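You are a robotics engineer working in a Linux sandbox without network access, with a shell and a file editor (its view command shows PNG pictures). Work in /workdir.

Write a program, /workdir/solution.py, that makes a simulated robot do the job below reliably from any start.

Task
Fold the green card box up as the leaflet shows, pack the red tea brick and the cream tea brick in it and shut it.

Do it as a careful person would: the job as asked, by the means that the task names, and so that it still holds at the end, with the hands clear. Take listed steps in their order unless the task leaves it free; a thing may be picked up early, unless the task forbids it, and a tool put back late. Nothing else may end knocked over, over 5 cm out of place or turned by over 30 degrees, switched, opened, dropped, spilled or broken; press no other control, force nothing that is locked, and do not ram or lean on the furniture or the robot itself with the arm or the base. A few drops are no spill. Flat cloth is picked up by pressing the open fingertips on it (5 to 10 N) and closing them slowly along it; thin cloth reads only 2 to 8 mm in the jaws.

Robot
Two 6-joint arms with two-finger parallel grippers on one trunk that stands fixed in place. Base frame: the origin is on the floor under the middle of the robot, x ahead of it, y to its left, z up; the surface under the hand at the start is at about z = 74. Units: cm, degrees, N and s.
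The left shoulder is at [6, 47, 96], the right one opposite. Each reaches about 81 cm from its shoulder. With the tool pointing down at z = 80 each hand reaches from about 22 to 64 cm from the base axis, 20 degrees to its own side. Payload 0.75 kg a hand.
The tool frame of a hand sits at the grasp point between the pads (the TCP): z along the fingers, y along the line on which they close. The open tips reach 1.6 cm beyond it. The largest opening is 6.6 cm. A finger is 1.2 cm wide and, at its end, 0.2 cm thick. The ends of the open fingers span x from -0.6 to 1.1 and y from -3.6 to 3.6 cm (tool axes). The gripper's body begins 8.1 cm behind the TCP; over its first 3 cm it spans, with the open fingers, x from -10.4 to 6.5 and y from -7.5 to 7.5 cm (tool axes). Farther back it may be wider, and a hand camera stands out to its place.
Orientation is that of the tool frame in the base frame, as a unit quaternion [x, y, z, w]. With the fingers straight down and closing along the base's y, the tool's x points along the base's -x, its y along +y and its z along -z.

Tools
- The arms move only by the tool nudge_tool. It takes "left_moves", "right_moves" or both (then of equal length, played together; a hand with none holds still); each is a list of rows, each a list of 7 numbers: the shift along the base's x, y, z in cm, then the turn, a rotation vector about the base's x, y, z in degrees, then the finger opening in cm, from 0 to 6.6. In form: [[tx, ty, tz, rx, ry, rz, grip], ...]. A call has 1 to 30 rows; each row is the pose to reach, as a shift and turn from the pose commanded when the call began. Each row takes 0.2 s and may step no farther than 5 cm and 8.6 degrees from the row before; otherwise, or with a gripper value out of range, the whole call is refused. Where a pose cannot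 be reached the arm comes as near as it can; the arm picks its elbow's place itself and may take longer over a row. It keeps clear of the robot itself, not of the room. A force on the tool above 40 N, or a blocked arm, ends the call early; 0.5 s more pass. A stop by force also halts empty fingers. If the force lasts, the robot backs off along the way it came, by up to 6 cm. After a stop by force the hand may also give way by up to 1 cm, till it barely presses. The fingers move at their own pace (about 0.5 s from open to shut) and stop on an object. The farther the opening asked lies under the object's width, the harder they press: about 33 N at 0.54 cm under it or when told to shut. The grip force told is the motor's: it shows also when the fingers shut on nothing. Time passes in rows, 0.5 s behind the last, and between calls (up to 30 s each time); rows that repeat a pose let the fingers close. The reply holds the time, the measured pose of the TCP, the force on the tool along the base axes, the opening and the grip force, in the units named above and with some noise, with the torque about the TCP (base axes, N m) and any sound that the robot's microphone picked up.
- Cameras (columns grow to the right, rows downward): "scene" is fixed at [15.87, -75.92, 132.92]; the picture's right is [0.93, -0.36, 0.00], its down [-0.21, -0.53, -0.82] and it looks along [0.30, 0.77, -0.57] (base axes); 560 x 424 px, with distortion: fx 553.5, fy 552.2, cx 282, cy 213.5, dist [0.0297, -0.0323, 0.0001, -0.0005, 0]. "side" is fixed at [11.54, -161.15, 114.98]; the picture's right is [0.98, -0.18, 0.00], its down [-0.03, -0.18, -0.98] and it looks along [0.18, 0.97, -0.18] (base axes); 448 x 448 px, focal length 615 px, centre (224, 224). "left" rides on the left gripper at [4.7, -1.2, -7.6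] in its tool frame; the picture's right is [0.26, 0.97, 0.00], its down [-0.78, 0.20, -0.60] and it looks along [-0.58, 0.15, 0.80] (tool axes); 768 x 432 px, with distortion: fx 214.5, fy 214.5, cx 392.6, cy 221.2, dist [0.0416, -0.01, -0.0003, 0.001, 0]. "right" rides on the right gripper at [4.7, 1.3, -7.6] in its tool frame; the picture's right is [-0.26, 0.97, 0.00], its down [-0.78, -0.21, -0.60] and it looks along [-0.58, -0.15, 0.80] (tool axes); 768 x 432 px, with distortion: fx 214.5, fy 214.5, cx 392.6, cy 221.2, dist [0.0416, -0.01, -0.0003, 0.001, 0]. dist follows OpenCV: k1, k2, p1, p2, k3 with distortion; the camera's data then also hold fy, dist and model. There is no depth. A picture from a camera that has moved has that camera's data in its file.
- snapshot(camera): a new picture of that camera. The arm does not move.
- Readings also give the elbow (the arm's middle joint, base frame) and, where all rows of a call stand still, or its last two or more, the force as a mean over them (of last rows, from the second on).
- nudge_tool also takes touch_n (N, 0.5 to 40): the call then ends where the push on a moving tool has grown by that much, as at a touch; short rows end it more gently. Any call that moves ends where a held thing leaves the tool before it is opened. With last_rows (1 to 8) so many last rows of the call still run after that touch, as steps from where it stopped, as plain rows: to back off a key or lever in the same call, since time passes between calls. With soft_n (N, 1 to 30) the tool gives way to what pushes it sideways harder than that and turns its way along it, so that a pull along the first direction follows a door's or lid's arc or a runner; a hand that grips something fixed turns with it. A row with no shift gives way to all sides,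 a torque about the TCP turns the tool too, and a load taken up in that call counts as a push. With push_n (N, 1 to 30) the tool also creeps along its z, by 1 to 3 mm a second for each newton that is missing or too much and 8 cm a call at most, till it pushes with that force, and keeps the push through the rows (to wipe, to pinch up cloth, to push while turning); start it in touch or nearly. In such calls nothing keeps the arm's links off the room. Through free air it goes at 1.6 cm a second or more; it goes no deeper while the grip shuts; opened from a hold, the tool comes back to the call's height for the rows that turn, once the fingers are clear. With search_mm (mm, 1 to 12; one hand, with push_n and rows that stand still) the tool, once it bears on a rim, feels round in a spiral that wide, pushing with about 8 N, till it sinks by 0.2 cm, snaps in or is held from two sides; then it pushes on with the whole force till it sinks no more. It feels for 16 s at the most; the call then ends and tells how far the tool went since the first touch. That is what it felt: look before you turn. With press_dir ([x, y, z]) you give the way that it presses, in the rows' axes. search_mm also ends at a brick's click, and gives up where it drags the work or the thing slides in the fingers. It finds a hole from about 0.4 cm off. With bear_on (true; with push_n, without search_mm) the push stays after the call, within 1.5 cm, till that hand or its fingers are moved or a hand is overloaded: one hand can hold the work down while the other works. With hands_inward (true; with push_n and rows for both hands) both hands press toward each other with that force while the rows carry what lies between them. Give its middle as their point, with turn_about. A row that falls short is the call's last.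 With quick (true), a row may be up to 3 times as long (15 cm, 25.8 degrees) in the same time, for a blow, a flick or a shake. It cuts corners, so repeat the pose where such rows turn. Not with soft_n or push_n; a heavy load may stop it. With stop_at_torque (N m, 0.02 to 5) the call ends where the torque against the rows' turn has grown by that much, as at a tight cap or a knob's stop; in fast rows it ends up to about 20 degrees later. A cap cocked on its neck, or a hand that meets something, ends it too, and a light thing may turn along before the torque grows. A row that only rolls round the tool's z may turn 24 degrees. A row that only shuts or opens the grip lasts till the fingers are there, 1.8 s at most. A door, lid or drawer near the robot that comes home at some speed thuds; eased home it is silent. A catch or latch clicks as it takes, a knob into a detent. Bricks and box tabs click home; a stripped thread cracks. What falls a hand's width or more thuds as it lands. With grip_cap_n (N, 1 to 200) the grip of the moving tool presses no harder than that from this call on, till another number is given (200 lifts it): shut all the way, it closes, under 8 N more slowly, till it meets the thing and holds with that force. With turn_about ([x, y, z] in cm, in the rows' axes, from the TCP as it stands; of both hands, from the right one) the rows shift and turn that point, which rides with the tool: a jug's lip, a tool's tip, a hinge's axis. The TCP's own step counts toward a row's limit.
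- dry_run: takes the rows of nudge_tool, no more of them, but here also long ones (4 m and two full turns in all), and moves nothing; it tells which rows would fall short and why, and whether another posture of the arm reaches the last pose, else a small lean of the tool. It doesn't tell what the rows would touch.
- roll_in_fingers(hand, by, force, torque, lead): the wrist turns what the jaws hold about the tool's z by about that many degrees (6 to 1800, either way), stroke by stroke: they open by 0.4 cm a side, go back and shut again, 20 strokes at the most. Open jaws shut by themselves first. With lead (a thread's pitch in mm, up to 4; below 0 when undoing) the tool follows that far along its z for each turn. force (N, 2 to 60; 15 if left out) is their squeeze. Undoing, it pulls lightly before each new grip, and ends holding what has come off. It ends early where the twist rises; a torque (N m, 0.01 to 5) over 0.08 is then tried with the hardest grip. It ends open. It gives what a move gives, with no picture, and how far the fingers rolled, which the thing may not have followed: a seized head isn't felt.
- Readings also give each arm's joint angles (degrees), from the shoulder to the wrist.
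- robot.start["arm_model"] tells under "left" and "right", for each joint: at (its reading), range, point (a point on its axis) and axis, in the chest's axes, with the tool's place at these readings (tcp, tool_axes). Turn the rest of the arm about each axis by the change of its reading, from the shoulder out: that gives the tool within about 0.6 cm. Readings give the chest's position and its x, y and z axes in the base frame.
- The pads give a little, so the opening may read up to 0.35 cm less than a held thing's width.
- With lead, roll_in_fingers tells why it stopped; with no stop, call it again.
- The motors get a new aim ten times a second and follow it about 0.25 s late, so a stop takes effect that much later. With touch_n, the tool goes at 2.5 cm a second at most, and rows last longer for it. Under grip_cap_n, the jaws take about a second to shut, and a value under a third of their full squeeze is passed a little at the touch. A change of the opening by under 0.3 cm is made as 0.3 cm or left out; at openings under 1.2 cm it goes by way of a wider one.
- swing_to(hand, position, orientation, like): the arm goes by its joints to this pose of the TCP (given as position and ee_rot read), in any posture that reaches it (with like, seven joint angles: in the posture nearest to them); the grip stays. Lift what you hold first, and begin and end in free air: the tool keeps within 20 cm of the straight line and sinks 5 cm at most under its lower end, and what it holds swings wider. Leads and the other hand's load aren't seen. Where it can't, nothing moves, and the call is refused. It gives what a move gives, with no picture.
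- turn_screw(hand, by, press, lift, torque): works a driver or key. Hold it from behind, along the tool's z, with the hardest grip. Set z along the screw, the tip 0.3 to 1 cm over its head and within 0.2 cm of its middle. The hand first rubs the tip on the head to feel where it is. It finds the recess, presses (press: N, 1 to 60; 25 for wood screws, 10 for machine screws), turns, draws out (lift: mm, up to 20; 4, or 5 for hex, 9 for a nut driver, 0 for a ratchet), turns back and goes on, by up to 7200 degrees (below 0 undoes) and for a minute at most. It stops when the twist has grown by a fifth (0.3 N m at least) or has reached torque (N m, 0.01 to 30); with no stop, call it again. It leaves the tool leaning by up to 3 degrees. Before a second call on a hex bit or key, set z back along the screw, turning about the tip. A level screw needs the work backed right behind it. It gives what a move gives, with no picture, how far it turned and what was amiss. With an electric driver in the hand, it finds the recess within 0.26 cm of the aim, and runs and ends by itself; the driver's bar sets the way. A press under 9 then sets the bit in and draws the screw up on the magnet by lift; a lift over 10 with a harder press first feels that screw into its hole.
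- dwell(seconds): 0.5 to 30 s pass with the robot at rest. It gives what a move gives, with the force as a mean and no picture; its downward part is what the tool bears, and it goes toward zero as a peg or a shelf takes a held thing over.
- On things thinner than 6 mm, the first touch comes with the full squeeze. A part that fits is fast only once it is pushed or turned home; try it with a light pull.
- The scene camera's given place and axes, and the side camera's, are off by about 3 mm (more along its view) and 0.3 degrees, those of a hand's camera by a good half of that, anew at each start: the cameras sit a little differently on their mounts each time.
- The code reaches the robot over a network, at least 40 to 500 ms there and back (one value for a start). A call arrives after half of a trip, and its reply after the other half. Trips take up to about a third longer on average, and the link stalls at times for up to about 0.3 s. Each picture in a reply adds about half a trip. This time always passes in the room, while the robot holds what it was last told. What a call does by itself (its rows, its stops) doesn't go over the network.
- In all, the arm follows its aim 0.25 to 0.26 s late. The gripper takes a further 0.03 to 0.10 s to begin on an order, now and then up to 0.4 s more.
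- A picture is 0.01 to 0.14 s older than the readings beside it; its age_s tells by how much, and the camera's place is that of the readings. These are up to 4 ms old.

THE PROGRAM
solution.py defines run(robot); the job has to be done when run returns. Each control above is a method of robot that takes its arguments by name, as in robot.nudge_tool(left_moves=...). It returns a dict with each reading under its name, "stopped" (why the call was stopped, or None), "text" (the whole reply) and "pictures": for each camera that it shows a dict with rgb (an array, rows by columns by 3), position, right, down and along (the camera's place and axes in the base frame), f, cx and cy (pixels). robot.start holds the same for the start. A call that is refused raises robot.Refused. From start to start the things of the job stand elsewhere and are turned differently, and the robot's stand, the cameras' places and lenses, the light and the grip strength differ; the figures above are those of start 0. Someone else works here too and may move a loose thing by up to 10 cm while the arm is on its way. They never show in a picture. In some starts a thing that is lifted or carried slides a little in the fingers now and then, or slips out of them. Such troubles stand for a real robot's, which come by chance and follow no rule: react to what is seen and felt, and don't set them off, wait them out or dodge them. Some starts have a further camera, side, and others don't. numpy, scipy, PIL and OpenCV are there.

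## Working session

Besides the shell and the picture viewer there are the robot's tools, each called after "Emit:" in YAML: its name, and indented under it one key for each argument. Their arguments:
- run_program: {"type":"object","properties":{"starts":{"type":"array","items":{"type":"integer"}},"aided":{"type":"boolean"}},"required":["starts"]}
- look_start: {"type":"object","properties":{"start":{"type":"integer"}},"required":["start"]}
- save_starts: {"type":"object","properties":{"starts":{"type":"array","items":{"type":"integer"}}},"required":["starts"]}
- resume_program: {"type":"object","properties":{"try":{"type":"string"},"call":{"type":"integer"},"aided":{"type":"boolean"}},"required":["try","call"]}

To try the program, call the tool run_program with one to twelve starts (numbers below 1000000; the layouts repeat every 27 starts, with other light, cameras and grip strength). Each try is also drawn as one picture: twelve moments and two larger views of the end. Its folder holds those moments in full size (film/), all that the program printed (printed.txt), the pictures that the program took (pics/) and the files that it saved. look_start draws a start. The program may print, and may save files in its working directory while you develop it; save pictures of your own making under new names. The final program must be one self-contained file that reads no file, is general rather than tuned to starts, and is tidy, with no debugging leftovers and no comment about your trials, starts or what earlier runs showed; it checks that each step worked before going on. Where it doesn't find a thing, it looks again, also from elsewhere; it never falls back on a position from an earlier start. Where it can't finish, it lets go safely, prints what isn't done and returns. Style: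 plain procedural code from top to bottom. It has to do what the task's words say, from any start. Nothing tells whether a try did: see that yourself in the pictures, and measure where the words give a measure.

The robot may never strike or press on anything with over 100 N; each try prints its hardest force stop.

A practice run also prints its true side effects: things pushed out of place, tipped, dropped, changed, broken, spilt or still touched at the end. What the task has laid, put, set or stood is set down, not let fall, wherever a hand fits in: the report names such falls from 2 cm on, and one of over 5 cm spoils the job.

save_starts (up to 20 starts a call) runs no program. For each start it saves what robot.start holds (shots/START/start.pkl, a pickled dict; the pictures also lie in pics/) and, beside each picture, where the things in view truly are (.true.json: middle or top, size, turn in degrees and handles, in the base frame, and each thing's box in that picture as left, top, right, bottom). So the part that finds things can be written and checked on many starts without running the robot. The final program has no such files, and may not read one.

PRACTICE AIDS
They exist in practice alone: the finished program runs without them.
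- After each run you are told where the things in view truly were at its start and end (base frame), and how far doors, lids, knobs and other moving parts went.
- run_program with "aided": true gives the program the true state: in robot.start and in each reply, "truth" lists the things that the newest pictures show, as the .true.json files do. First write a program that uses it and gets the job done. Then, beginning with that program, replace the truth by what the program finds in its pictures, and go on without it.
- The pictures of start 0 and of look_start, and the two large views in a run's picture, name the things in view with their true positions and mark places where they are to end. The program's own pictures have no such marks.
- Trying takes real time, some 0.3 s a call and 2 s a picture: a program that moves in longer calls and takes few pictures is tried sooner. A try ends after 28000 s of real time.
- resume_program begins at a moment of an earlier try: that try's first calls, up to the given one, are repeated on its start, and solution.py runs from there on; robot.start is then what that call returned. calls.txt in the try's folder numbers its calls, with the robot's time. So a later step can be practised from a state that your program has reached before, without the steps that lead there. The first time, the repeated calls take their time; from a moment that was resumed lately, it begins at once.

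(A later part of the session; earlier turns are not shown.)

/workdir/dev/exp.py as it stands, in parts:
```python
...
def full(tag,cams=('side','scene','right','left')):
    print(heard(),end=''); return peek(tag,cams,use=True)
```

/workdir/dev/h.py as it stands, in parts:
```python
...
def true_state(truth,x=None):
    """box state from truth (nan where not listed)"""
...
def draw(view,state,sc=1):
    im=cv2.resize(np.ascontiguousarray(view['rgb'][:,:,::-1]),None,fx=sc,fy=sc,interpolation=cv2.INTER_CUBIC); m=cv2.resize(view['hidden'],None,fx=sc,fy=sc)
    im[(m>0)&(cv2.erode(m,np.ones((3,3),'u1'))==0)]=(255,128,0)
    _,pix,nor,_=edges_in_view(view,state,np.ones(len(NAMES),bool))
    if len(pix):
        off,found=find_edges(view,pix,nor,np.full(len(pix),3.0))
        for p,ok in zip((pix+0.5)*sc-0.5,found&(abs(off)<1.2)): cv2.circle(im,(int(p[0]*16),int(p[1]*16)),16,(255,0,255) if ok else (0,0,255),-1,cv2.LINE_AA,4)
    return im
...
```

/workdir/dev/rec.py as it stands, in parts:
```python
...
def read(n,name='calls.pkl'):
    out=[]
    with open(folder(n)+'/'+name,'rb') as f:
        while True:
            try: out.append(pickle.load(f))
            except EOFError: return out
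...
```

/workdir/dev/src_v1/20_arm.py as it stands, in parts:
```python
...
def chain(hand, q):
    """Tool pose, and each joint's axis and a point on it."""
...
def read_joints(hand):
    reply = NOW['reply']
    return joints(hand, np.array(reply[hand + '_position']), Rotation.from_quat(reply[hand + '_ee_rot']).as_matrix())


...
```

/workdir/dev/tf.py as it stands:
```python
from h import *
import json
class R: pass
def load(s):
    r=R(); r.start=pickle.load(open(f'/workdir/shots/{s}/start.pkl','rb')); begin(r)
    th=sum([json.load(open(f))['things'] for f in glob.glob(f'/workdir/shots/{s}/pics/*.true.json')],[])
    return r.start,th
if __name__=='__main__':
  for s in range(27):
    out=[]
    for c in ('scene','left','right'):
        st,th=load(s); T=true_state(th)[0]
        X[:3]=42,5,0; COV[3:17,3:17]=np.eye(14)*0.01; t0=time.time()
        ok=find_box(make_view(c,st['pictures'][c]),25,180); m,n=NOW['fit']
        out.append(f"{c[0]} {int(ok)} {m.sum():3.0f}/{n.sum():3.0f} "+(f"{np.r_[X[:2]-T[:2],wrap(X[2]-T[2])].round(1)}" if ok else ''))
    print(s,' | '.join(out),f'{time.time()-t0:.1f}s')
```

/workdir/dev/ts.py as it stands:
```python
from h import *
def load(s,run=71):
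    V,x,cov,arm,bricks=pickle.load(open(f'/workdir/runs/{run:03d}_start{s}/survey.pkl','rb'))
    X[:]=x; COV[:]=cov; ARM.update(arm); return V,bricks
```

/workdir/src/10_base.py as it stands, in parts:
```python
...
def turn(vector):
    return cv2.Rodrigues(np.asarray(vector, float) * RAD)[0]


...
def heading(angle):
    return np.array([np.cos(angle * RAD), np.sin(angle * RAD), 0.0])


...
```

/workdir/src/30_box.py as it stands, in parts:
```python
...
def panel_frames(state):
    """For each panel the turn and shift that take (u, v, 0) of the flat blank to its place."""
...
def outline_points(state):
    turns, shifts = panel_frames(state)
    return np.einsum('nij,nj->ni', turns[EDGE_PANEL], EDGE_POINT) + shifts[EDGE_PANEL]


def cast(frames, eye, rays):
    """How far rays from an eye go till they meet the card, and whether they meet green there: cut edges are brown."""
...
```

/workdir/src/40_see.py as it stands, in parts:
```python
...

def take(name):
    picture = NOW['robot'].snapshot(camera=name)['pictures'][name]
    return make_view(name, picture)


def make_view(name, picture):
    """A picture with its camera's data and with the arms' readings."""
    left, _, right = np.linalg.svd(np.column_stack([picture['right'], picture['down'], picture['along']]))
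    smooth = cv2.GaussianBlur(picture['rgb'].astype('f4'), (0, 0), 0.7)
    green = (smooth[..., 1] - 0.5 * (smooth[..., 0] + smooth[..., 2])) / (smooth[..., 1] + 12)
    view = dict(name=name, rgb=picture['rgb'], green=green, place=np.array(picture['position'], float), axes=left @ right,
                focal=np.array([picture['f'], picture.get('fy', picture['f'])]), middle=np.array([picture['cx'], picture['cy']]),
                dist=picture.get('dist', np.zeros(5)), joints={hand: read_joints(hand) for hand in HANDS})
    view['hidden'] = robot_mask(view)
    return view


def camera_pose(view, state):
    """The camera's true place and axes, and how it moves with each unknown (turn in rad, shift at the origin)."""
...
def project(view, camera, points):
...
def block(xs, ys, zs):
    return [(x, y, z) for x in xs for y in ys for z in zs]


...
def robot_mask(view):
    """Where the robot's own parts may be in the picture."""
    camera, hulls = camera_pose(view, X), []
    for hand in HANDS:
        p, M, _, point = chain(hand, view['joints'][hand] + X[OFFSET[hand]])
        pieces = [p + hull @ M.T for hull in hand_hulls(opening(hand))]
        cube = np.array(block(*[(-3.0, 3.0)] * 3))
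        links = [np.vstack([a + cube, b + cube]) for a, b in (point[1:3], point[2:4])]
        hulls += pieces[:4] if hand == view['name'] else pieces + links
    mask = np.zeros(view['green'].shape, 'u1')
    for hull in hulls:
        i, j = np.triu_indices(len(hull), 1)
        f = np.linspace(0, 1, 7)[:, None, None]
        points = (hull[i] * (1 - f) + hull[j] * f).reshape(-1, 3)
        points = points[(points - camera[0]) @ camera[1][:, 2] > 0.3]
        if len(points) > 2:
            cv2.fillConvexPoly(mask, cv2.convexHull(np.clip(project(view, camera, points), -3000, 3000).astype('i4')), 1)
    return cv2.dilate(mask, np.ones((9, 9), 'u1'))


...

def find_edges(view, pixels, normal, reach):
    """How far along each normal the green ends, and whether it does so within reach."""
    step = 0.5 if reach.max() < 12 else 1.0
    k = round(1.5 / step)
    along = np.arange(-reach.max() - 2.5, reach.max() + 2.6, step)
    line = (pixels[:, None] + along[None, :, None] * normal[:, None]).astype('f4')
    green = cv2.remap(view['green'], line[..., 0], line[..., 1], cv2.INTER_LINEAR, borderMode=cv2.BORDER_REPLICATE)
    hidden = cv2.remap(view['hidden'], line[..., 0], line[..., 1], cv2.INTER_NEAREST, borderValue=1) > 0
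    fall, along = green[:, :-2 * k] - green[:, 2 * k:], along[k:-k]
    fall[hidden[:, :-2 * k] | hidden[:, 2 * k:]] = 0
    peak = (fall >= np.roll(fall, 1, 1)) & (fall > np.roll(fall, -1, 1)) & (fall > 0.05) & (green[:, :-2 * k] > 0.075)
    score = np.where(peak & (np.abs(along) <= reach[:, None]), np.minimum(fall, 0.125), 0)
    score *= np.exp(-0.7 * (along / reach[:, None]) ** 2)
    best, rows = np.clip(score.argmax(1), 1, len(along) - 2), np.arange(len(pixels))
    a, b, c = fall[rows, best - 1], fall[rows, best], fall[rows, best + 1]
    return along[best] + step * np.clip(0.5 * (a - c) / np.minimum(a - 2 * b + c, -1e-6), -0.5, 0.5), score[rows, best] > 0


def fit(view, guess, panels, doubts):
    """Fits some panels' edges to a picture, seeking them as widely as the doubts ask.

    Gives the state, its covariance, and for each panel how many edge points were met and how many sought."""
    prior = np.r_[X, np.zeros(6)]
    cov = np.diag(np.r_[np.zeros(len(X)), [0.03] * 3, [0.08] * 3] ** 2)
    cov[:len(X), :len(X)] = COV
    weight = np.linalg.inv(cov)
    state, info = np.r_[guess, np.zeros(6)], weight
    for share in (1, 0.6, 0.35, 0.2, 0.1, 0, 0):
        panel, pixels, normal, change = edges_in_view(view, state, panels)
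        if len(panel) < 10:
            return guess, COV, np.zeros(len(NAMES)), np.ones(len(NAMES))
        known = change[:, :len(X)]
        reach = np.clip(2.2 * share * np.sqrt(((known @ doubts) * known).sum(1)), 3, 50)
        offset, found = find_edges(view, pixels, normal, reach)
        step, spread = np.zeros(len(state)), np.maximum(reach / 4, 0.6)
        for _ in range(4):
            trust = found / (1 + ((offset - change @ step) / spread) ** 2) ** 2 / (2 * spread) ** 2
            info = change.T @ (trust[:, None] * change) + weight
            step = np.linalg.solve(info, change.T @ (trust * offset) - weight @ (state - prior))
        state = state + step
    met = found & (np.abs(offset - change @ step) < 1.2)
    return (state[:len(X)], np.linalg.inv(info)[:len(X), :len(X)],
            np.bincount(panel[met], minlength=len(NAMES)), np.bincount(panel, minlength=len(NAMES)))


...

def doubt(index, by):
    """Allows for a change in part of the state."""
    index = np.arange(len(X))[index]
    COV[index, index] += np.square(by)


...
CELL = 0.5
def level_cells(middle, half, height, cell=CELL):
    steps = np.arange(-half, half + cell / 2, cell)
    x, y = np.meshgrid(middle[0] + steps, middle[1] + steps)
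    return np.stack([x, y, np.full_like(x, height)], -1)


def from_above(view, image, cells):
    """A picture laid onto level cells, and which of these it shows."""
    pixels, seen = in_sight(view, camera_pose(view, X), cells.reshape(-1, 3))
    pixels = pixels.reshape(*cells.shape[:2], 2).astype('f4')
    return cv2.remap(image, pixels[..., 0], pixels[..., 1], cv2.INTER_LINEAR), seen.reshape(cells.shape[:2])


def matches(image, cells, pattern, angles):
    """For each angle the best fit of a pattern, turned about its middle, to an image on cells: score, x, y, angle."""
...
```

View /workdir/v.png

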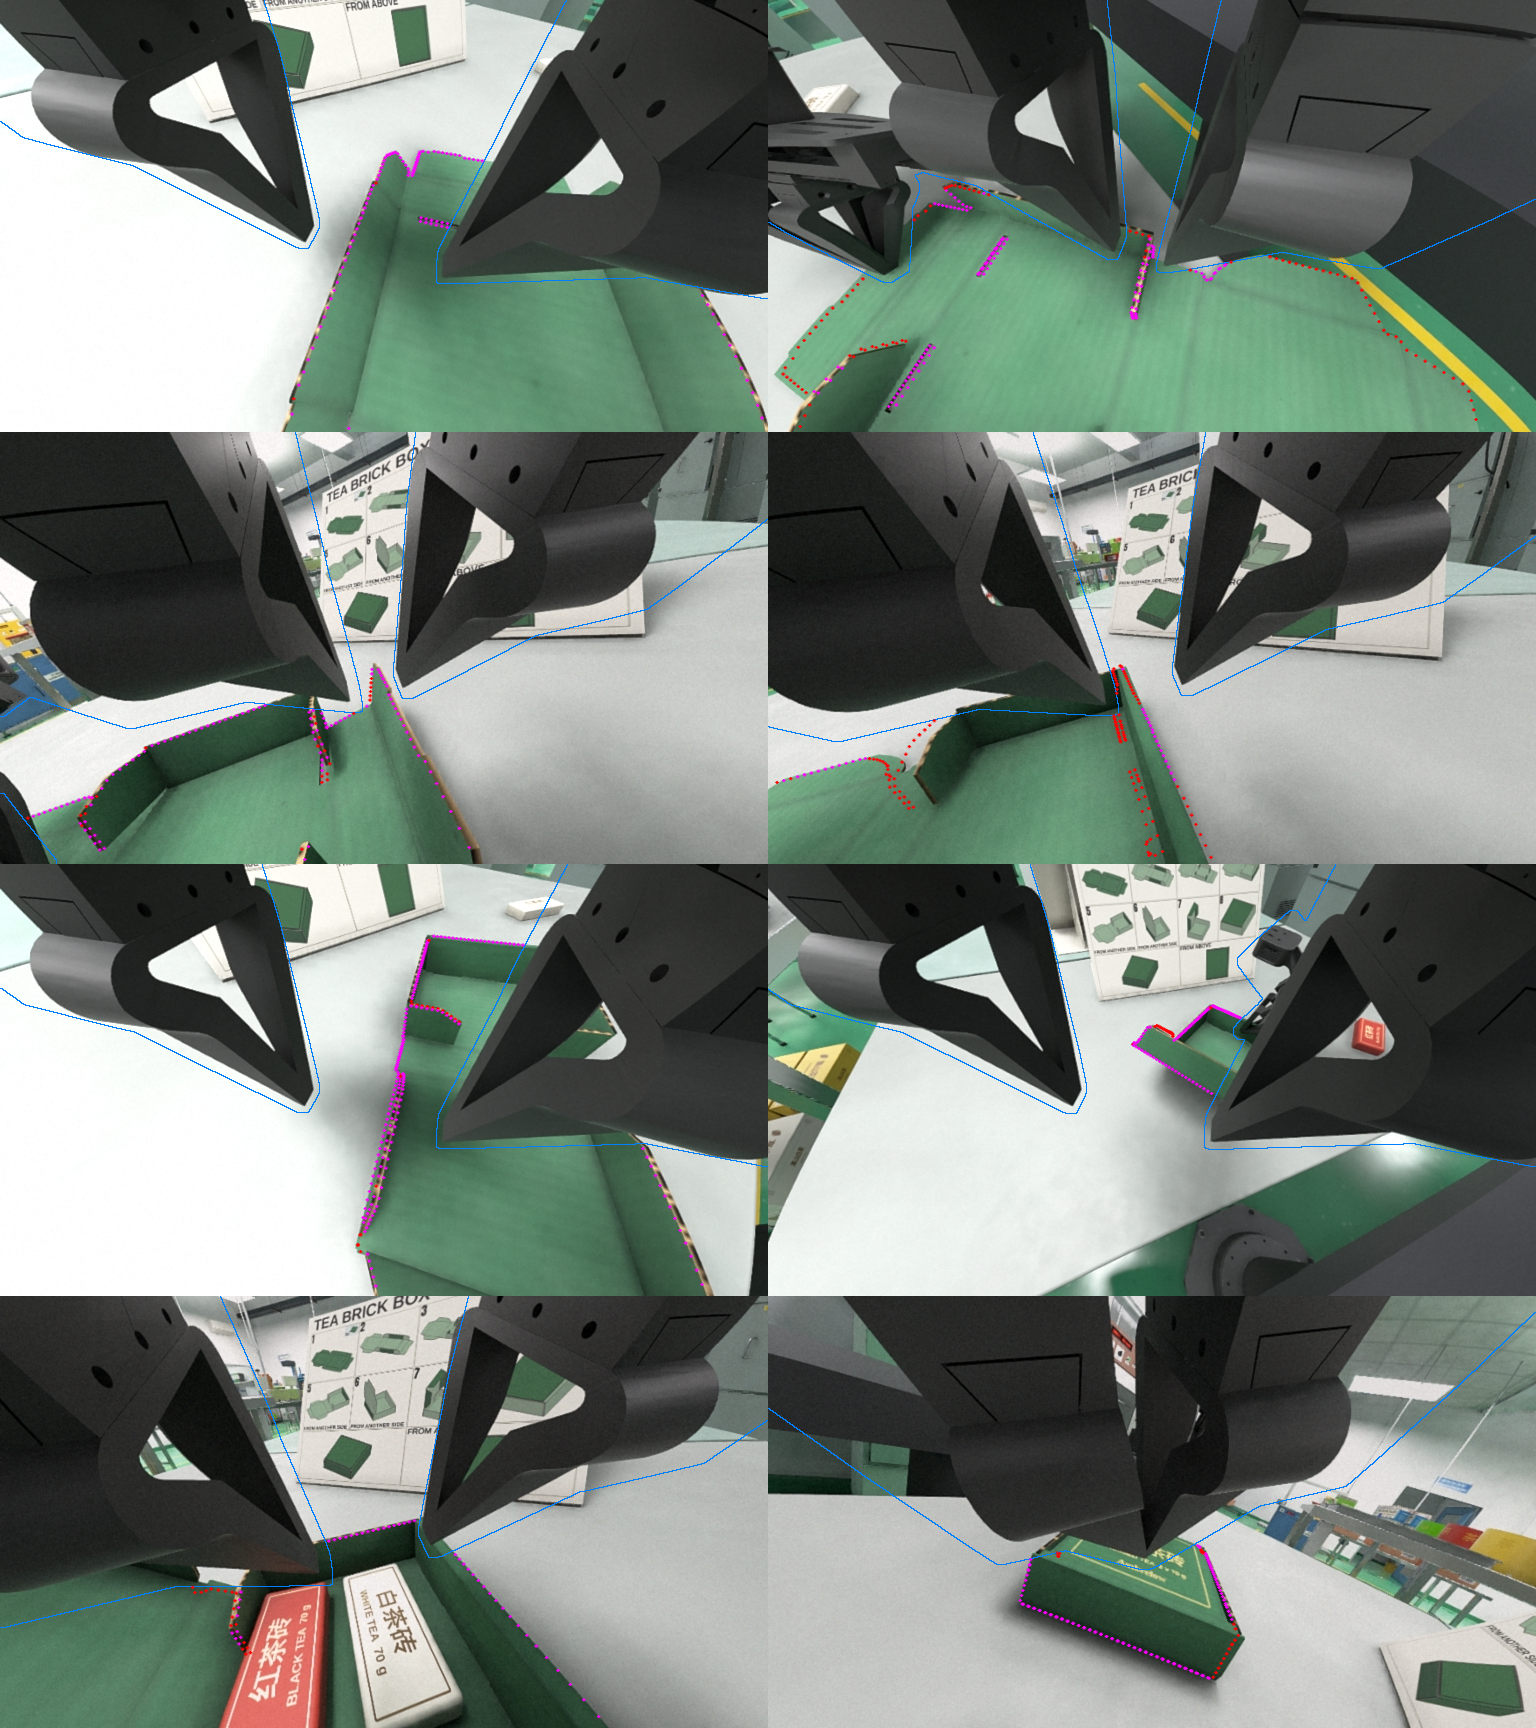

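```bash
cd /workdir/dev; python - <<'EOF'
from ts import *
for s in (17,12,3,6,21,26,0,22):
    V,b=load(s); T=true_state(read(f'71_{s}')[0][2]['truth'])[0]
    print(s,(X[:3]-T[:3]),np.sqrt(np.diag(COV))[:3],X[17:29].round(1),X[29:32],X[35:38])
V,b=load(12); ims=[draw(V[k],X)[::-1,::-1] for k in (3,9,10)]
V,b=load(0); ims+=[draw(V[k],X)[::-1,::-1] for k in (1,)]
cv2.imwrite('/workdir/v.png',np.vstack([np.hstack(ims[k:k+2]) for k in range(0,len(ims)-1,2)]))
EOF
```

```text
17 [ 0.71 -0.05 -0.5 ] [0.13 0.1  0.18] [ 0.2 -0.1 -0.2 -0.3 -1.9  1.9 -1.6 -0.   0.2  2.8 -0.2 -3.9] [-0.   -0.1   0.07] [ 0.13 -0.07  0.18]
12 [-0.23  0.21  0.12] [0.2  0.11 0.27] [ 0.8 -0.6  0.4 -1.9  0.5  0.6  0.7 -0.1 -0.  -1.4 -0.2  2.4] [-0.05  0.2   0.01] [ 0.1   0.03 -0.06]
3 [ 0.62 -0.06 -0.31] [0.09 0.09 0.12] [ 0.9 -0.4  0.3 -2.9 -2.   4.7 -0.7 -0.1  0.3  0.8 -1.1 -1.4] [ 0.06  0.09 -0.08] [0.11 0.1  0.32]
6 [ 0.02  0.03 -0.34] [0.12 0.09 0.17] [-0.4 -0.3  0.2 -0.6 -1.7  1.2 -0.8 -0.2  0.6  0.8 -0.2 -4.1] [-0.03  0.03 -0.21] [ 0.13 -0.18 -0.17]
21 [ 0.19  0.09 -0.3 ] [0.13 0.11 0.15] [-0.8 -0.1 -0.   1.4 -1.2  0.6  1.3  0.4 -0.5 -4.1 -0.5 -0.3] [ 0.1   0.13 -0.39] [ 0.01 -0.02  0.23]
26 [ 0.15  0.11 -0.75] [0.12 0.09 0.17] [-0.8  0.   0.1  1.4 -2.1  2.3 -0.5  0.3 -0.7  1.8 -0.1 -1.1] [0.16 0.09 0.19] [-0.13 -0.04  0.16]
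0 [-0.3   0.06 -0.41] [0.11 0.09 0.14] [-1.6  0.   0.1  5.3  0.7 -2.5 -0.8  0.  -0.1  2.4  1.5  0.4] [ 0.05 -0.18 -0.11] [ 0.12 -0.08  0.21]
22 [-0.28  0.37 -0.19] [0.09 0.1  0.12] [-0.4 -0.6  0.9  1.3 -0.4 -0.9 -0.4  0.2 -0.4  1.7  0.5 -0.4] [-0.06  0.11  0.04] [-0.16 -0.07 -0.  ]
```

View /workdir/v.png

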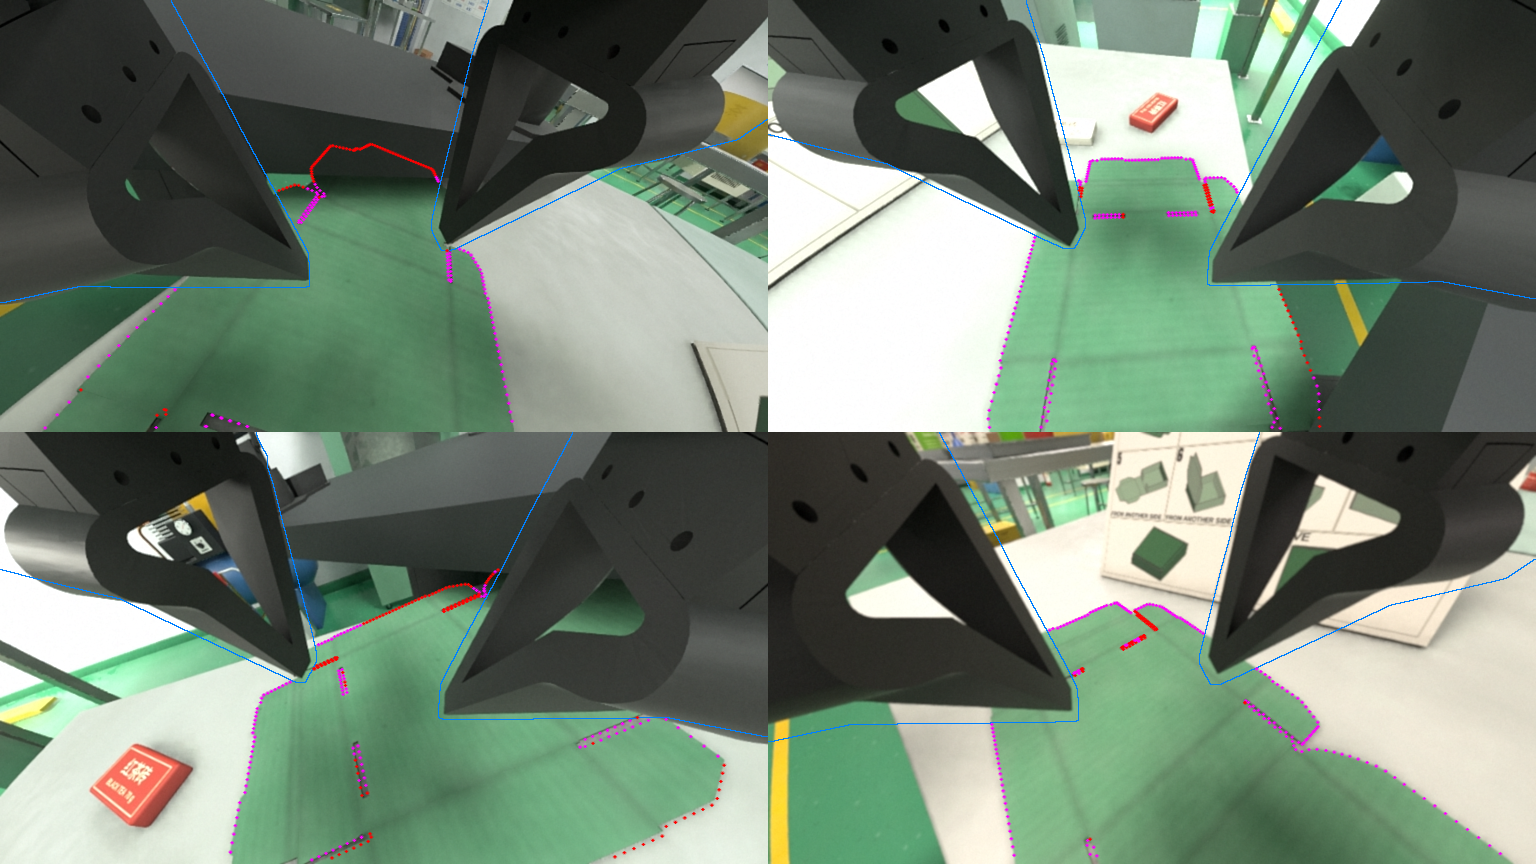

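```bash
cd /workdir/dev; python - <<'EOF'
from ts import *
V,b=load(3); ims=[]
for k in (5,13):
    v=V[k]; print(v['name'],v['focal'],v['middle'])
    p,M=chain(v['name'],v['joints'][v['name']])[:2]; print(M.T@(v['place']-p),(M.T@v['axes']).T)
    im=np.ascontiguousarray((255*(v['rgb'][120:240,270:510,::-1]/255)**0.5).astype('u1')); im=cv2.resize(im,None,fx=5,fy=5,interpolation=cv2.INTER_CUBIC)
    for s in (1,-1):
        for x in (-0.15,1.05):
            for z in (1.5,):
                q=project(v,(v['place'],v['axes']),p+M@[x,s*3.295,z]); q=(q-[270,120]+.5)*5; cv2.circle(im,tuple(q.astype(int)),3,(0,0,255),-1); cv2.putText(im,f'{x},{s}',tuple(q.astype(int)),0,.5,(255,0,0))
    for x in range(280,510,20): cv2.putText(im,str(x),((x-270)*5,12),0,.4,(0,255,255)); cv2.line(im,((x-270)*5+2,0),((x-270)*5+2,8),(0,255,255))
    for y in range(130,240,10): cv2.putText(im,str(y),(0,(y-120)*5),0,.4,(0,255,255)); cv2.line(im,(0,(y-120)*5+2),(10,(y-120)*5+2),(0,255,255))
    ims.append(im)
cv2.imwrite('/workdir/v.png',np.vstack(ims))
EOF
```

```text
right [214.5 214.5] [392.6 221.2]
[ 4.74  1.29 -7.63] [[-0.26  0.97 -0.  ]
 [-0.78 -0.21 -0.6 ]
 [-0.58 -0.15  0.8 ]]
left [214.5 214.5] [392.6 221.2]
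[ 4.81 -1.26 -7.5 ] [[ 0.26  0.97 -0.  ]
 [-0.78  0.2  -0.6 ]
 [-0.58  0.15  0.8 ]]
```

View /workdir/v.png

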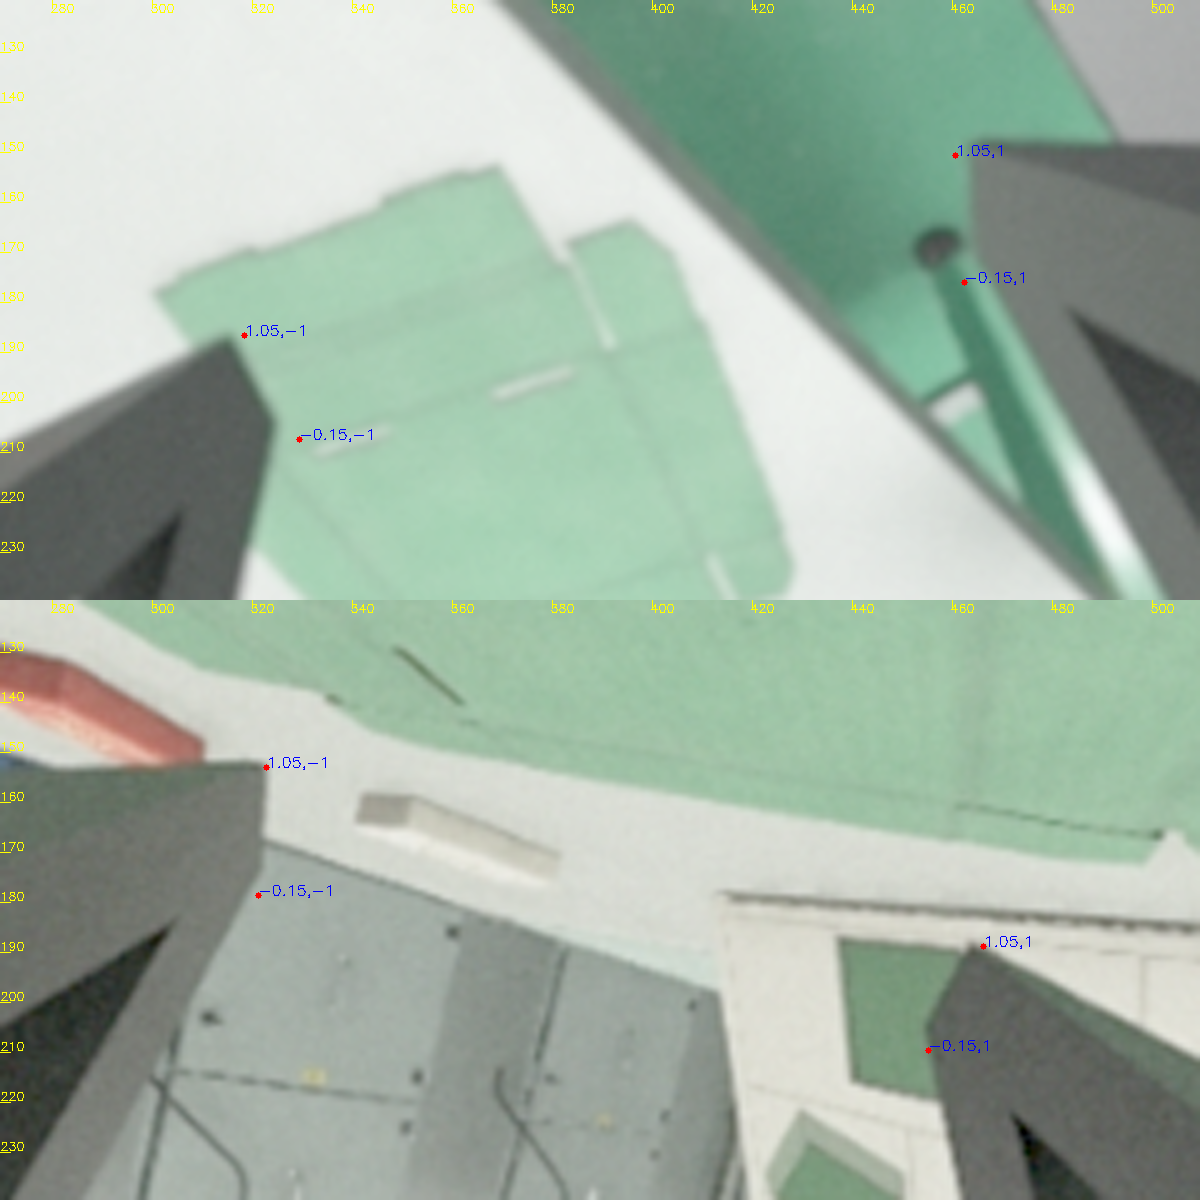

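```bash
cd /workdir; python - <<'EOF'
s=open('src/40_see.py').read()
s=s.replace('''def find_edges(view, pixels, normal, reach):
    """How far along each normal the green ends, and whether it does so within reach."""''','''def find_edges(view, pixels, normal, reach):
    """How far along each normal the green ends, and whether it does so within reach."""''')
s=s.replace('''def doubt(index, by):''','''def sight_fingertips(view):
    """Learns how a hand's camera sits on its mount from the outline of the open fingertips in a picture."""
    hand, mount = view['name'], MOUNT[view['name']]
    dark = dict(green=0.5 - cv2.GaussianBlur(view['rgb'].mean(2).astype('f4'), (0, 0), 0.7) / 510, hidden=0 * view['hidden'])
    p, M = chain(hand, view['joints'][hand] + X[OFFSET[hand]])[:2]
    f = np.linspace(0.2, 0.8, 6)[:, None, None]
    corners = np.array([(FINGERTIP + EY * view['opening'] / 2) * [1, side, 1] for side in (1, -1)])
    points = p + np.vstack([ends[:-1] * (1 - f) + ends[1:] * f for ends in corners]).reshape(-1, 3) @ M.T
    run = np.vstack([np.diff(ends, axis=0) * side + 0 * f for ends, side in zip(corners, (1, -1))]).reshape(-1, 3) @ M.T
    state, weight = X.copy(), np.linalg.inv(COV)
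    for reach in (12, 7, 4, 3):
        camera = camera_pose(view, state)
        pixels = project(view, camera, points)
        slope = (project(view, camera, points[:, None] + 0.01 * np.eye(3)) - pixels[:, None]) / 0.01
        normal = np.einsum('ni,nij->nj', run, slope)[:, ::-1] * [-1, 1]
        normal /= np.linalg.norm(normal, axis=1, keepdims=True)
        pull, change = np.einsum('nij,nj->ni', slope, normal), np.zeros((len(points), len(X)))
        change[:, mount] = -np.hstack([np.cross(points, pull), pull]) @ camera[2][:, mount]
        offset, found = find_edges(dark, pixels, normal, np.full(len(points), float(reach)))
        step, info = robust_step(change, offset, found, reach / 4, weight, state - X)
        state = state + step
    NOW['tips']=offset - change @ step,found
    if (found & (np.abs(offset - change @ step) < 1)).mean() > 0.7:
        X[:], COV[:] = state, np.linalg.inv((info + info.T) / 2)


def doubt(index, by):''')
s=s.replace('''        step, spread = np.zeros(len(state)), np.maximum(reach / 4, 0.6)
        for _ in range(4):
            trust = found / (1 + ((offset - change @ step) / spread) ** 2) ** 2 / (2 * spread) ** 2
            info = change.T @ (trust[:, None] * change) + weight
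            step = np.linalg.solve(info, change.T @ (trust * offset) - weight @ (state - prior))
''','''        step, info = robust_step(change, offset, found, np.maximum(reach / 4, 0.6), weight, state - prior)
''')
s=s.replace('''def fit(view''','''def robust_step(change, offset, found, spread, weight, moved):
    """The step that explains the offsets best, heeding stray ones little, and how much is known after it."""
    step = np.zeros(len(weight))
    for _ in range(4):
        trust = found / (1 + ((offset - change @ step) / spread) ** 2) ** 2 / (2 * spread) ** 2
        info = change.T @ (trust[:, None] * change) + weight
        step = np.linalg.solve(info, change.T @ (trust * offset) - weight @ moved)
    return step, info


def fit(view''')
s=s.replace("joints={hand: read_joints(hand) for hand in HANDS})","joints={hand: read_joints(hand) for hand in HANDS},\n                opening=NOW['reply'].get(name + '_grip_width'))")
s=s.replace("def take(name):","# the outline of a fingertip in tool axes, from the inner face of the finger\nFINGERTIP = np.array([(1.3, 0.75, 0.0), (1.05, 0.0, 1.5), (0.05, 0.0, 1.5), (-0.35, 0.1, 0.0)])\n\n\ndef take(name):")
open('src/40_see.py','w').write(s)
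EOF
cd dev; cat > tt.py <<'EOF'
from tf import *
import h as H
from scipy.optimize import least_squares
def run(show=False):
    rows=[]; ms=[]
    for s in range(27):
        st,th=load(s)
        for c in HANDS:
            v=make_view(c,st['pictures'][c]); x0=X.copy(); sight_fingertips(v); r,f=NOW['tips']
            ok=np.abs(X-x0).max()>0; m=X[MOUNT[c]]; cam=camera_pose(v,X); X0=X.copy(); X[:]=x0; cam0=camera_pose(v,X); X[:]=X0
            p,M=chain(c,v['joints'][c])[:2]; tip=p+M@TIP; d=M.T@(cam0[1]@cam[1].T@(tip-cam[0])+cam0[0]-tip)
            if ok: rows.append(np.where(f&(abs(r)<1.5),r,np.nan)); ms.append([c=='left',*d,*m[3:]])
    rows=np.array(rows); ms=np.array(ms)
    if show: print(len(rows),'mean res',np.nanmean(rows,0).reshape(2,6,3).transpose(0,2,1).round(1).tolist(),'rms',np.nanstd(rows).round(2)); print('L',ms[ms[:,0]==1,1:].mean(0),'R',ms[ms[:,0]==0,1:].mean(0),'sd',ms[:,1:].std(0))
    return rows,ms
if __name__=='__main__': run(True)
EOF
python tt.py
```

```text
32 mean res [[[0.3, 0.3, 0.2, 0.1, 0.0, -0.0], [-0.1, -0.1, -0.1, -0.1, -0.1, -0.1], [0.4, 0.5, 0.5, 0.5, 0.6, 0.6]], [[0.2, 0.2, 0.1, 0.0, -0.0, -0.0], [-0.2, -0.2, -0.2, -0.2, -0.2, -0.1], [0.3, 0.4, 0.5, 0.5, 0.6, 0.7]]] rms 0.46
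L [-0.07 -0.04  0.06  0.01  0.02 -0.03] R [-0.11  0.02 -0.01  0.02 -0.02  0.02] sd [0.11 0.12 0.1  0.02 0.03 0.03]
```

```bash
cd /workdir/dev; python - <<'EOF'
from tt import *
import h as H
F=H.FINGERTIP
for k in range(5):
    rows,ms=run()
    r=np.nanmean(rows,0).reshape(2,6,3).mean(0); m=ms[:,1:4].mean(0)
    F[:,0]+=m[0]; F[1:3,2]+=m[2]
    F[3,0]-=r[-1,2]*0.06; F[2,0]-=r[0,2]*0.03; F[0,0]+=r[0,0]*0.06
    print(F.round(2).tolist(),len(rows),m,r.mean(0))
run(True)
EOF
```

```text
[[1.22, 0.75, 0.0], [0.96, 0.0, 1.52], [-0.06, 0.0, 1.52], [-0.48, 0.1, 0.0]] 32 [-0.09  0.    0.02] [ 0.11 -0.15  0.53]
[[1.21, 0.75, 0.0], [0.93, 0.0, 1.54], [-0.09, 0.0, 1.54], [-0.53, 0.1, 0.0]] 34 [-0.02  0.    0.02] [ 0.15 -0.15  0.26]
[[1.2, 0.75, 0.0], [0.91, 0.0, 1.56], [-0.11, 0.0, 1.56], [-0.56, 0.1, 0.0]] 38 [-0.02  0.    0.02] [ 0.11 -0.11  0.18]
[[1.2, 0.75, 0.0], [0.91, 0.0, 1.57], [-0.12, 0.0, 1.57], [-0.57, 0.1, 0.0]] 38 [-0.01  0.    0.01] [ 0.08 -0.11  0.11]
[[1.2, 0.75, 0.0], [0.9, 0.0, 1.6], [-0.13, 0.0, 1.6], [-0.58, 0.1, 0.0]] 36 [-0.01 -0.    0.02] [ 0.07 -0.05  0.1 ]
37 mean res [[[0.1, 0.0, -0.0, -0.0, -0.0, -0.1], [-0.1, -0.1, -0.1, -0.0, -0.0, -0.0], [0.1, 0.1, 0.1, 0.1, 0.1, 0.1]], [[0.1, 0.1, 0.1, 0.1, 0.1, 0.2], [-0.1, -0.1, -0.1, -0.1, -0.1, -0.1], [0.0, 0.1, 0.1, 0.1, 0.1, 0.1]]] rms 0.3
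L [ 0.   -0.01  0.07 -0.    0.01 -0.05] R [-0.    0.01 -0.07  0.01 -0.01  0.04] sd [0.11 0.11 0.13 0.02 0.02 0.05]
```

```bash
cd /workdir; sed -i 's/^FINGERTIP = .*/FINGERTIP = np.array([(1.2, 0.75, 0.0), (0.9, 0.0, 1.6), (-0.13, 0.0, 1.6), (-0.58, 0.1, 0.0)])/' src/40_see.py; cd dev; python - <<'EOF'
from ts import *
rows=[]; B=[]
for s in (17,12,3,0):
    V,b=load(s); c=level_cells((45,5),50,TABLE); ims=[]
    hi=[v for v in V if v['name'] in HANDS and chain(v['name'],v['joints'][v['name']])[0][2]>100]
    for v in hi:
        im,seen=from_above(v,v['rgb'],c); ims.append((im*seen[...,None])[:,:,::-1].transpose(1,0,2)[::-1,::-1])
    rows.append(np.hstack(ims[:6]))
for s in (17,12,3,6,21,26,0,22):
    V,b=load(s)
    for t in b:
        cs=[v for v in V if v['name'] in HANDS]; v=min(cs,key=lambda v:np.linalg.norm(v['place']+ (chain(v['name'],v['joints'][v['name']])[1]@SIGHT)*20-t['centre']))
        c=level_cells((0,0),7.5,0,0.1)@turn(EZ*t['yaw']).T+[*t['centre'][:2],75.7]
        im,seen=from_above(v,v['rgb'],c); B.append((im*seen[...,None])[::-1,:,::-1][25:-26,:-1])
B=np.vstack([np.hstack(B[k:k+4]) for k in range(0,len(B)-3,4)]); B=cv2.resize(B,(1206,804),interpolation=cv2.INTER_CUBIC)
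cv2.imwrite('/workdir/v.png',np.vstack(rows+[B]))
EOF
```

```text
(no output)
```

View /workdir/v.png

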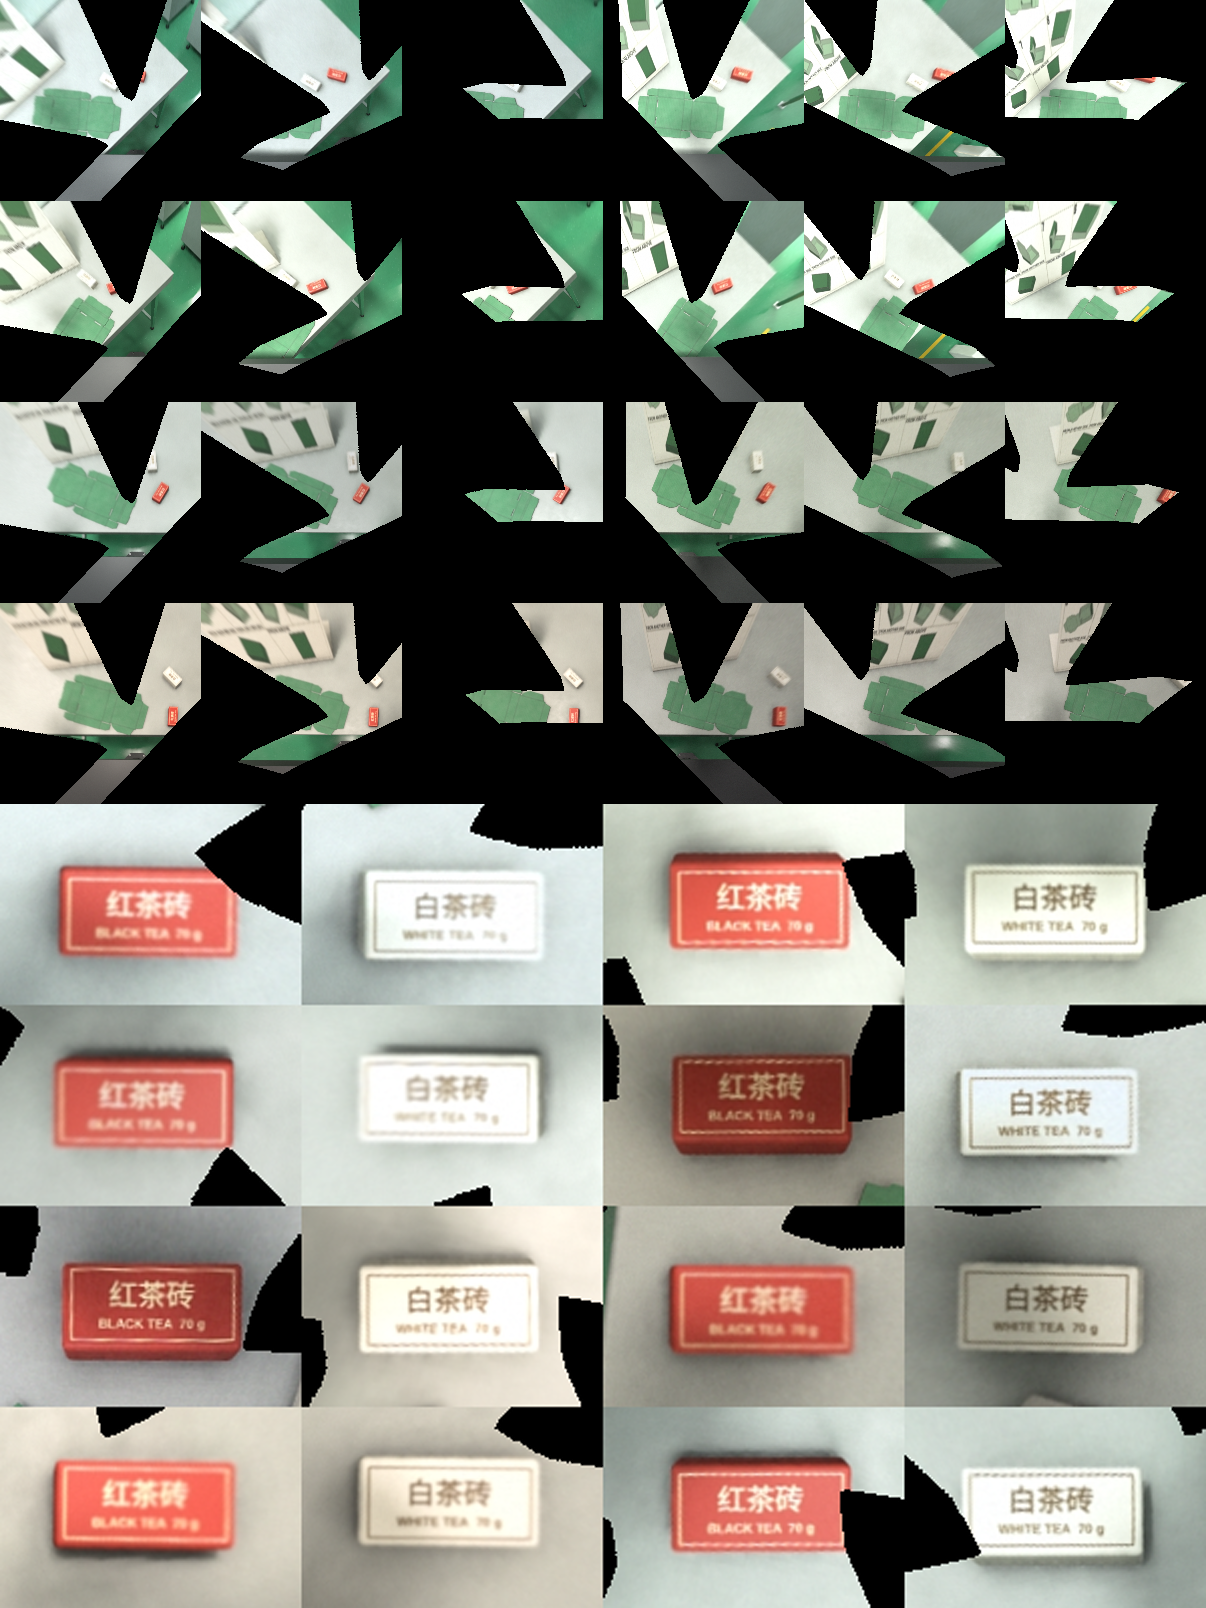

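```bash
cd /workdir; cat > src/42_find.py <<'EOF'


def brick_print(cell):
    """What a brick's top looks like: a frame and lettering on its ground."""
    x, y, _ = np.abs(level_cells((0, 0), 6, 0, 0.05)).transpose(2, 0, 1)
    ink = (np.abs(np.maximum(x - 4.0, y - 1.68)) < 0.08) + 0.3 * ((x < 2.2) & (y < 1.1))
    picture = cv2.GaussianBlur((0.5 * ((x < 4.5) & (y < 2.2)) - ink).astype('f4'), (0, 0), 16 * cell)
    picture = picture[::round(cell / 0.05), ::round(cell / 0.05)]
    picture = picture - cv2.GaussianBlur(picture, (0, 0), 3)
    return picture / np.abs(picture).sum()


def find_brick(view, colour, middle, half, cell, under=0.0):
    """The place near some middle that looks most like a brick of a colour: score, x, y and angle."""
    rgb, cells = view['rgb'].astype('f4') + 20, level_cells(middle, half + 6, TABLE + BRICK[2] + under, cell)
    red = rgb[..., 0] / rgb[..., 1]
    image, seen = from_above(view, np.log(red if colour == 'red' else rgb[..., 2]), cells)
    tint = cv2.blur(from_above(view, red, cells)[0], (round(2 / cell),) * 2)
    detail = cv2.GaussianBlur(image, (0, 0), 0.7) - cv2.GaussianBlur(image, (0, 0), 3)
    detail *= (seen & ((tint > 1.25) if colour == 'red' else (tint > 0.8) & (tint < 1.3))) / (
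        cv2.GaussianBlur(np.abs(detail), (0, 0), 5) + 0.012)
    found = matches(detail, cells, brick_print(cell), np.arange(0, 180, 40 * cell))
    angle = found[found[:, 0].argmax(), 3]
    found = matches(detail, cells, brick_print(cell), angle + np.linspace(-30, 30, 7) * cell)
    return found[found[:, 0].argmax()]


def map_table(views):
    """Notes the table's near edge, and the places on it where something other than the card stands."""
    cells = level_cells((45, 0), 55, TABLE)
    count, light, marked = np.zeros((3, *cells.shape[:2]))
    for view in views:
        grey, seen = from_above(view, view['rgb'].mean(2).astype('f4') + 10, cells)
        seen = cv2.erode((seen & (np.linalg.norm(cells - view['place'], axis=2) < 75)).astype('u1'), np.ones((5, 5)))
        count += seen
        light += seen * (from_above(view, view['green'], cells)[0] < 0.12)
        marked += seen * (np.abs(grey / cv2.GaussianBlur(grey, (0, 0), 1.5) - 1) > 0.05)
    card = np.isfinite(cast(panel_frames(X), at(0, 0, 1e4), cells.reshape(-1, 3) - at(0, 0, 1e4))[0]).reshape(count.shape)
    known = (count > 0) & (cv2.dilate(card.astype('u1'), np.ones((9, 9))) == 0)
    points, vote = cells[known], np.where(light[known] > count[known] / 2, 1, -1)
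    edges = []
    for azimuth in range(-80, 81):
        depth = points @ heading(azimuth)
        sums = np.bincount((depth[depth > 0] / CELL).astype(int), vote[depth > 0], 200)
        step = np.correlate(sums, np.r_[-np.ones(8), np.ones(8)])
        edges.append((step.max(), azimuth, (step.argmax() + 8) * CELL))
    _, azimuth, distance = max(edges)
    NOW['edge'] = heading(azimuth), distance
    NOW['things'] = points[(marked[known] > count[known] / 2) & (on_table(points) > 3) | (vote < 0) & (on_table(points) > 3), :2]
    NOW['bare'] = points[vote > 0, :2]


def on_table(points):
    """How far some points lie beyond the table's near edge."""
    return points @ NOW['edge'][0] - NOW['edge'][1]
EOF
python - <<'EOF'
s=open('/workdir/src/40_see.py').read()
s=s.replace("    camera, hulls = camera_pose(view, X), []\n","    camera, hulls = camera_pose(view, X), [np.array(block((-15, PLATE[0]), (-58, 58), (78, PLATE[1])))]\n")
open('/workdir/src/40_see.py','w').write(s)
EOF
cd dev; python - <<'EOF'
from ts import *
tiles=[]
for s in (17,12,3,6,21,26,0,22):
    V,b=load(s); hi=[v for v in V if v['name'] in HANDS and chain(v['name'],v['joints'][v['name']])[0][2]>100]; hi=[hi[k] for k in (0,1,3,4)]
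    NOW['reply']={'left_grip_width':6.6,'right_grip_width':6.6}
    for v in hi+V[:1]: v['hidden']=robot_mask(v)
    T=np.array([[*t['centre'][:2],t['yaw']] for t in b]); t0=time.time()
    for col in ('red','cream'):
        out=[]; good=[]
        for v in V[:1]+hi:
            r=find_brick(v,col,(50,0),40,0.25); d=np.linalg.norm(T[:,:2]-r[1:3],axis=1); out.append(f'{r[0]:.2f}'+(f'={d.argmin()}' if d.min()<2 else '??'))
        for k,t in enumerate(b):
            v=min([v for v in V if v['name'] in HANDS],key=lambda v:np.linalg.norm(v['place']+ (chain(v['name'],v['joints'][v['name']])[1]@SIGHT)*20-t['centre']))
            r=find_brick(v,col,T[k],12,0.1); good.append(f'{r[0]:.2f} {np.r_[r[1:3]-T[k,:2],(r[3]-T[k,2]+90)%180-90].round(1)}')
        print(s,col,*out,'|',*good)
    map_table(hi); print('   edge',np.degrees(np.arctan2(*NOW['edge'][0][1::-1])).round(),NOW['edge'][1],f'{time.time()-t0:.0f}s')
    im=np.zeros((330,330,3),'u1'); P=lambda p:np.clip(np.c_[(100-p[:,0])*3,(55-p[:,1])*3],0,328).astype(int)
    for pts,c in ((NOW['bare'],(90,90,90)),(NOW['things'],(0,0,255)),(outline_points(X),(0,255,0))):
        q=P(pts); im[q[:,0],q[:,1]]=c; im[q[:,0]+1,q[:,1]]=c; im[q[:,0],q[:,1]+1]=c
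    n,d=NOW['edge']; q=P(n[:2]*d+np.linspace(-60,60,400)[:,None]*[-n[1],n[0]]); im[q[:,0],q[:,1]]=255; tiles.append(im)
cv2.imwrite('/workdir/v.png',np.vstack([np.hstack(tiles[:4]),np.hstack(tiles[4:])]))
EOF
```

```text
17 red 0.35=0 0.13?? 0.48=0 0.35=0 0.29=0 | 0.69 [ 0.4 -0.2 -1. ] 0.39 [  3.7 -11.9  15. ]
17 cream 0.30?? 0.40=1 0.58=1 0.33=1 0.51=1 | 0.21 [-11.1  12.    9. ] 0.71 [ 0.5 -0.2  0. ]
   edge 45.0 13.5 2s
12 red 0.30=0 0.18?? 0.44=0 0.40=0 0.33=0 | 0.59 [0.  0.3 0. ] 0.07 [ -3.4 -10.  -30. ]
12 cream 0.53=1 0.54=1 0.32=1 0.36?? 0.56=1 | 0.27 [ -9.8   7.1 -51. ] 0.79 [-0.1  0.1  0. ]
   edge 48.0 16.5 2s
3 red 0.33=0 0.42=0 0.47=0 0.29=0 0.00?? | 0.69 [ 0.3 -0.3  0. ] 0.00 [-12. -12.  -8.]
3 cream 0.57=1 0.37=1 0.51=1 0.52=1 0.49=1 | 0.29 [12.   3.7 36. ] 0.66 [ 0.3 -0.4  0. ]
   edge 0.0 30.0 1s
6 red 0.37=0 0.26=0 0.27=0 0.00?? 0.31=0 | 0.61 [ 0.2 -0.6  0. ] 0.00 [-12. -12. -42.]
6 cream 0.57=1 0.31?? 0.59=1 0.58=1 0.46=1 | 0.22 [-10.1  -4.1 -18. ] 0.76 [ 0.  -0.4  0. ]
   edge 45.0 22.0 1s
21 red 0.31=0 0.40=0 0.36=0 0.19=0 0.38=0 | 0.63 [ 0.1 -0.1  0. ] 0.52 [  8.8   6.7 -73. ]
21 cream 0.56=1 0.51=1 0.39?? 0.55=1 0.28?? | 0.57 [-8.6 -6.9 72. ] 0.76 [ 0.3 -0.1  0. ]
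   edge 43.0 20.0 1s
26 red 0.24=0 0.29=0 0.49=0 0.32=0 0.21=0 | 0.78 [0.4 0.2 0. ] 0.00 [-12. -12.  34.]
26 cream 0.61=1 0.62=1 0.61=1 0.36?? 0.64=1 | 0.19 [-11.3  11.3  11. ] 0.84 [ 0.4 -0.2 -1. ]
   edge 44.0 19.5 1s
0 red 0.35=0 0.57=0 0.59=0 0.38=0 0.00?? | 0.89 [-0.3  0.2 -1. ] 0.00 [-12. -12. -49.]
0 cream 0.64=1 0.68=1 0.39?? 0.63=1 0.39?? | 0.25 [-10.4   5.5 -88. ] 0.74 [-0.3  0.1 -1. ]
   edge -5.0 28.0 1s
22 red 0.00?? 0.49=0 0.46=0 0.34=0 0.00?? | 0.57 [-0.2  0.3  0. ] 0.00 [-12. -12. -89.]
22 cream 0.65=1 0.38=1 0.49=1 0.61=1 0.59=1 | 0.31 [ 7.4  9.  78. ] 0.72 [-0.1  0.2  0. ]
   edge 0.0 24.5 1s/workdir/src/42_find.py:37: RuntimeWarning: invalid value encountered in divide
  marked += seen * (np.abs(grey / cv2.GaussianBlur(grey, (0, 0), 1.5) - 1) > 0.05)
```

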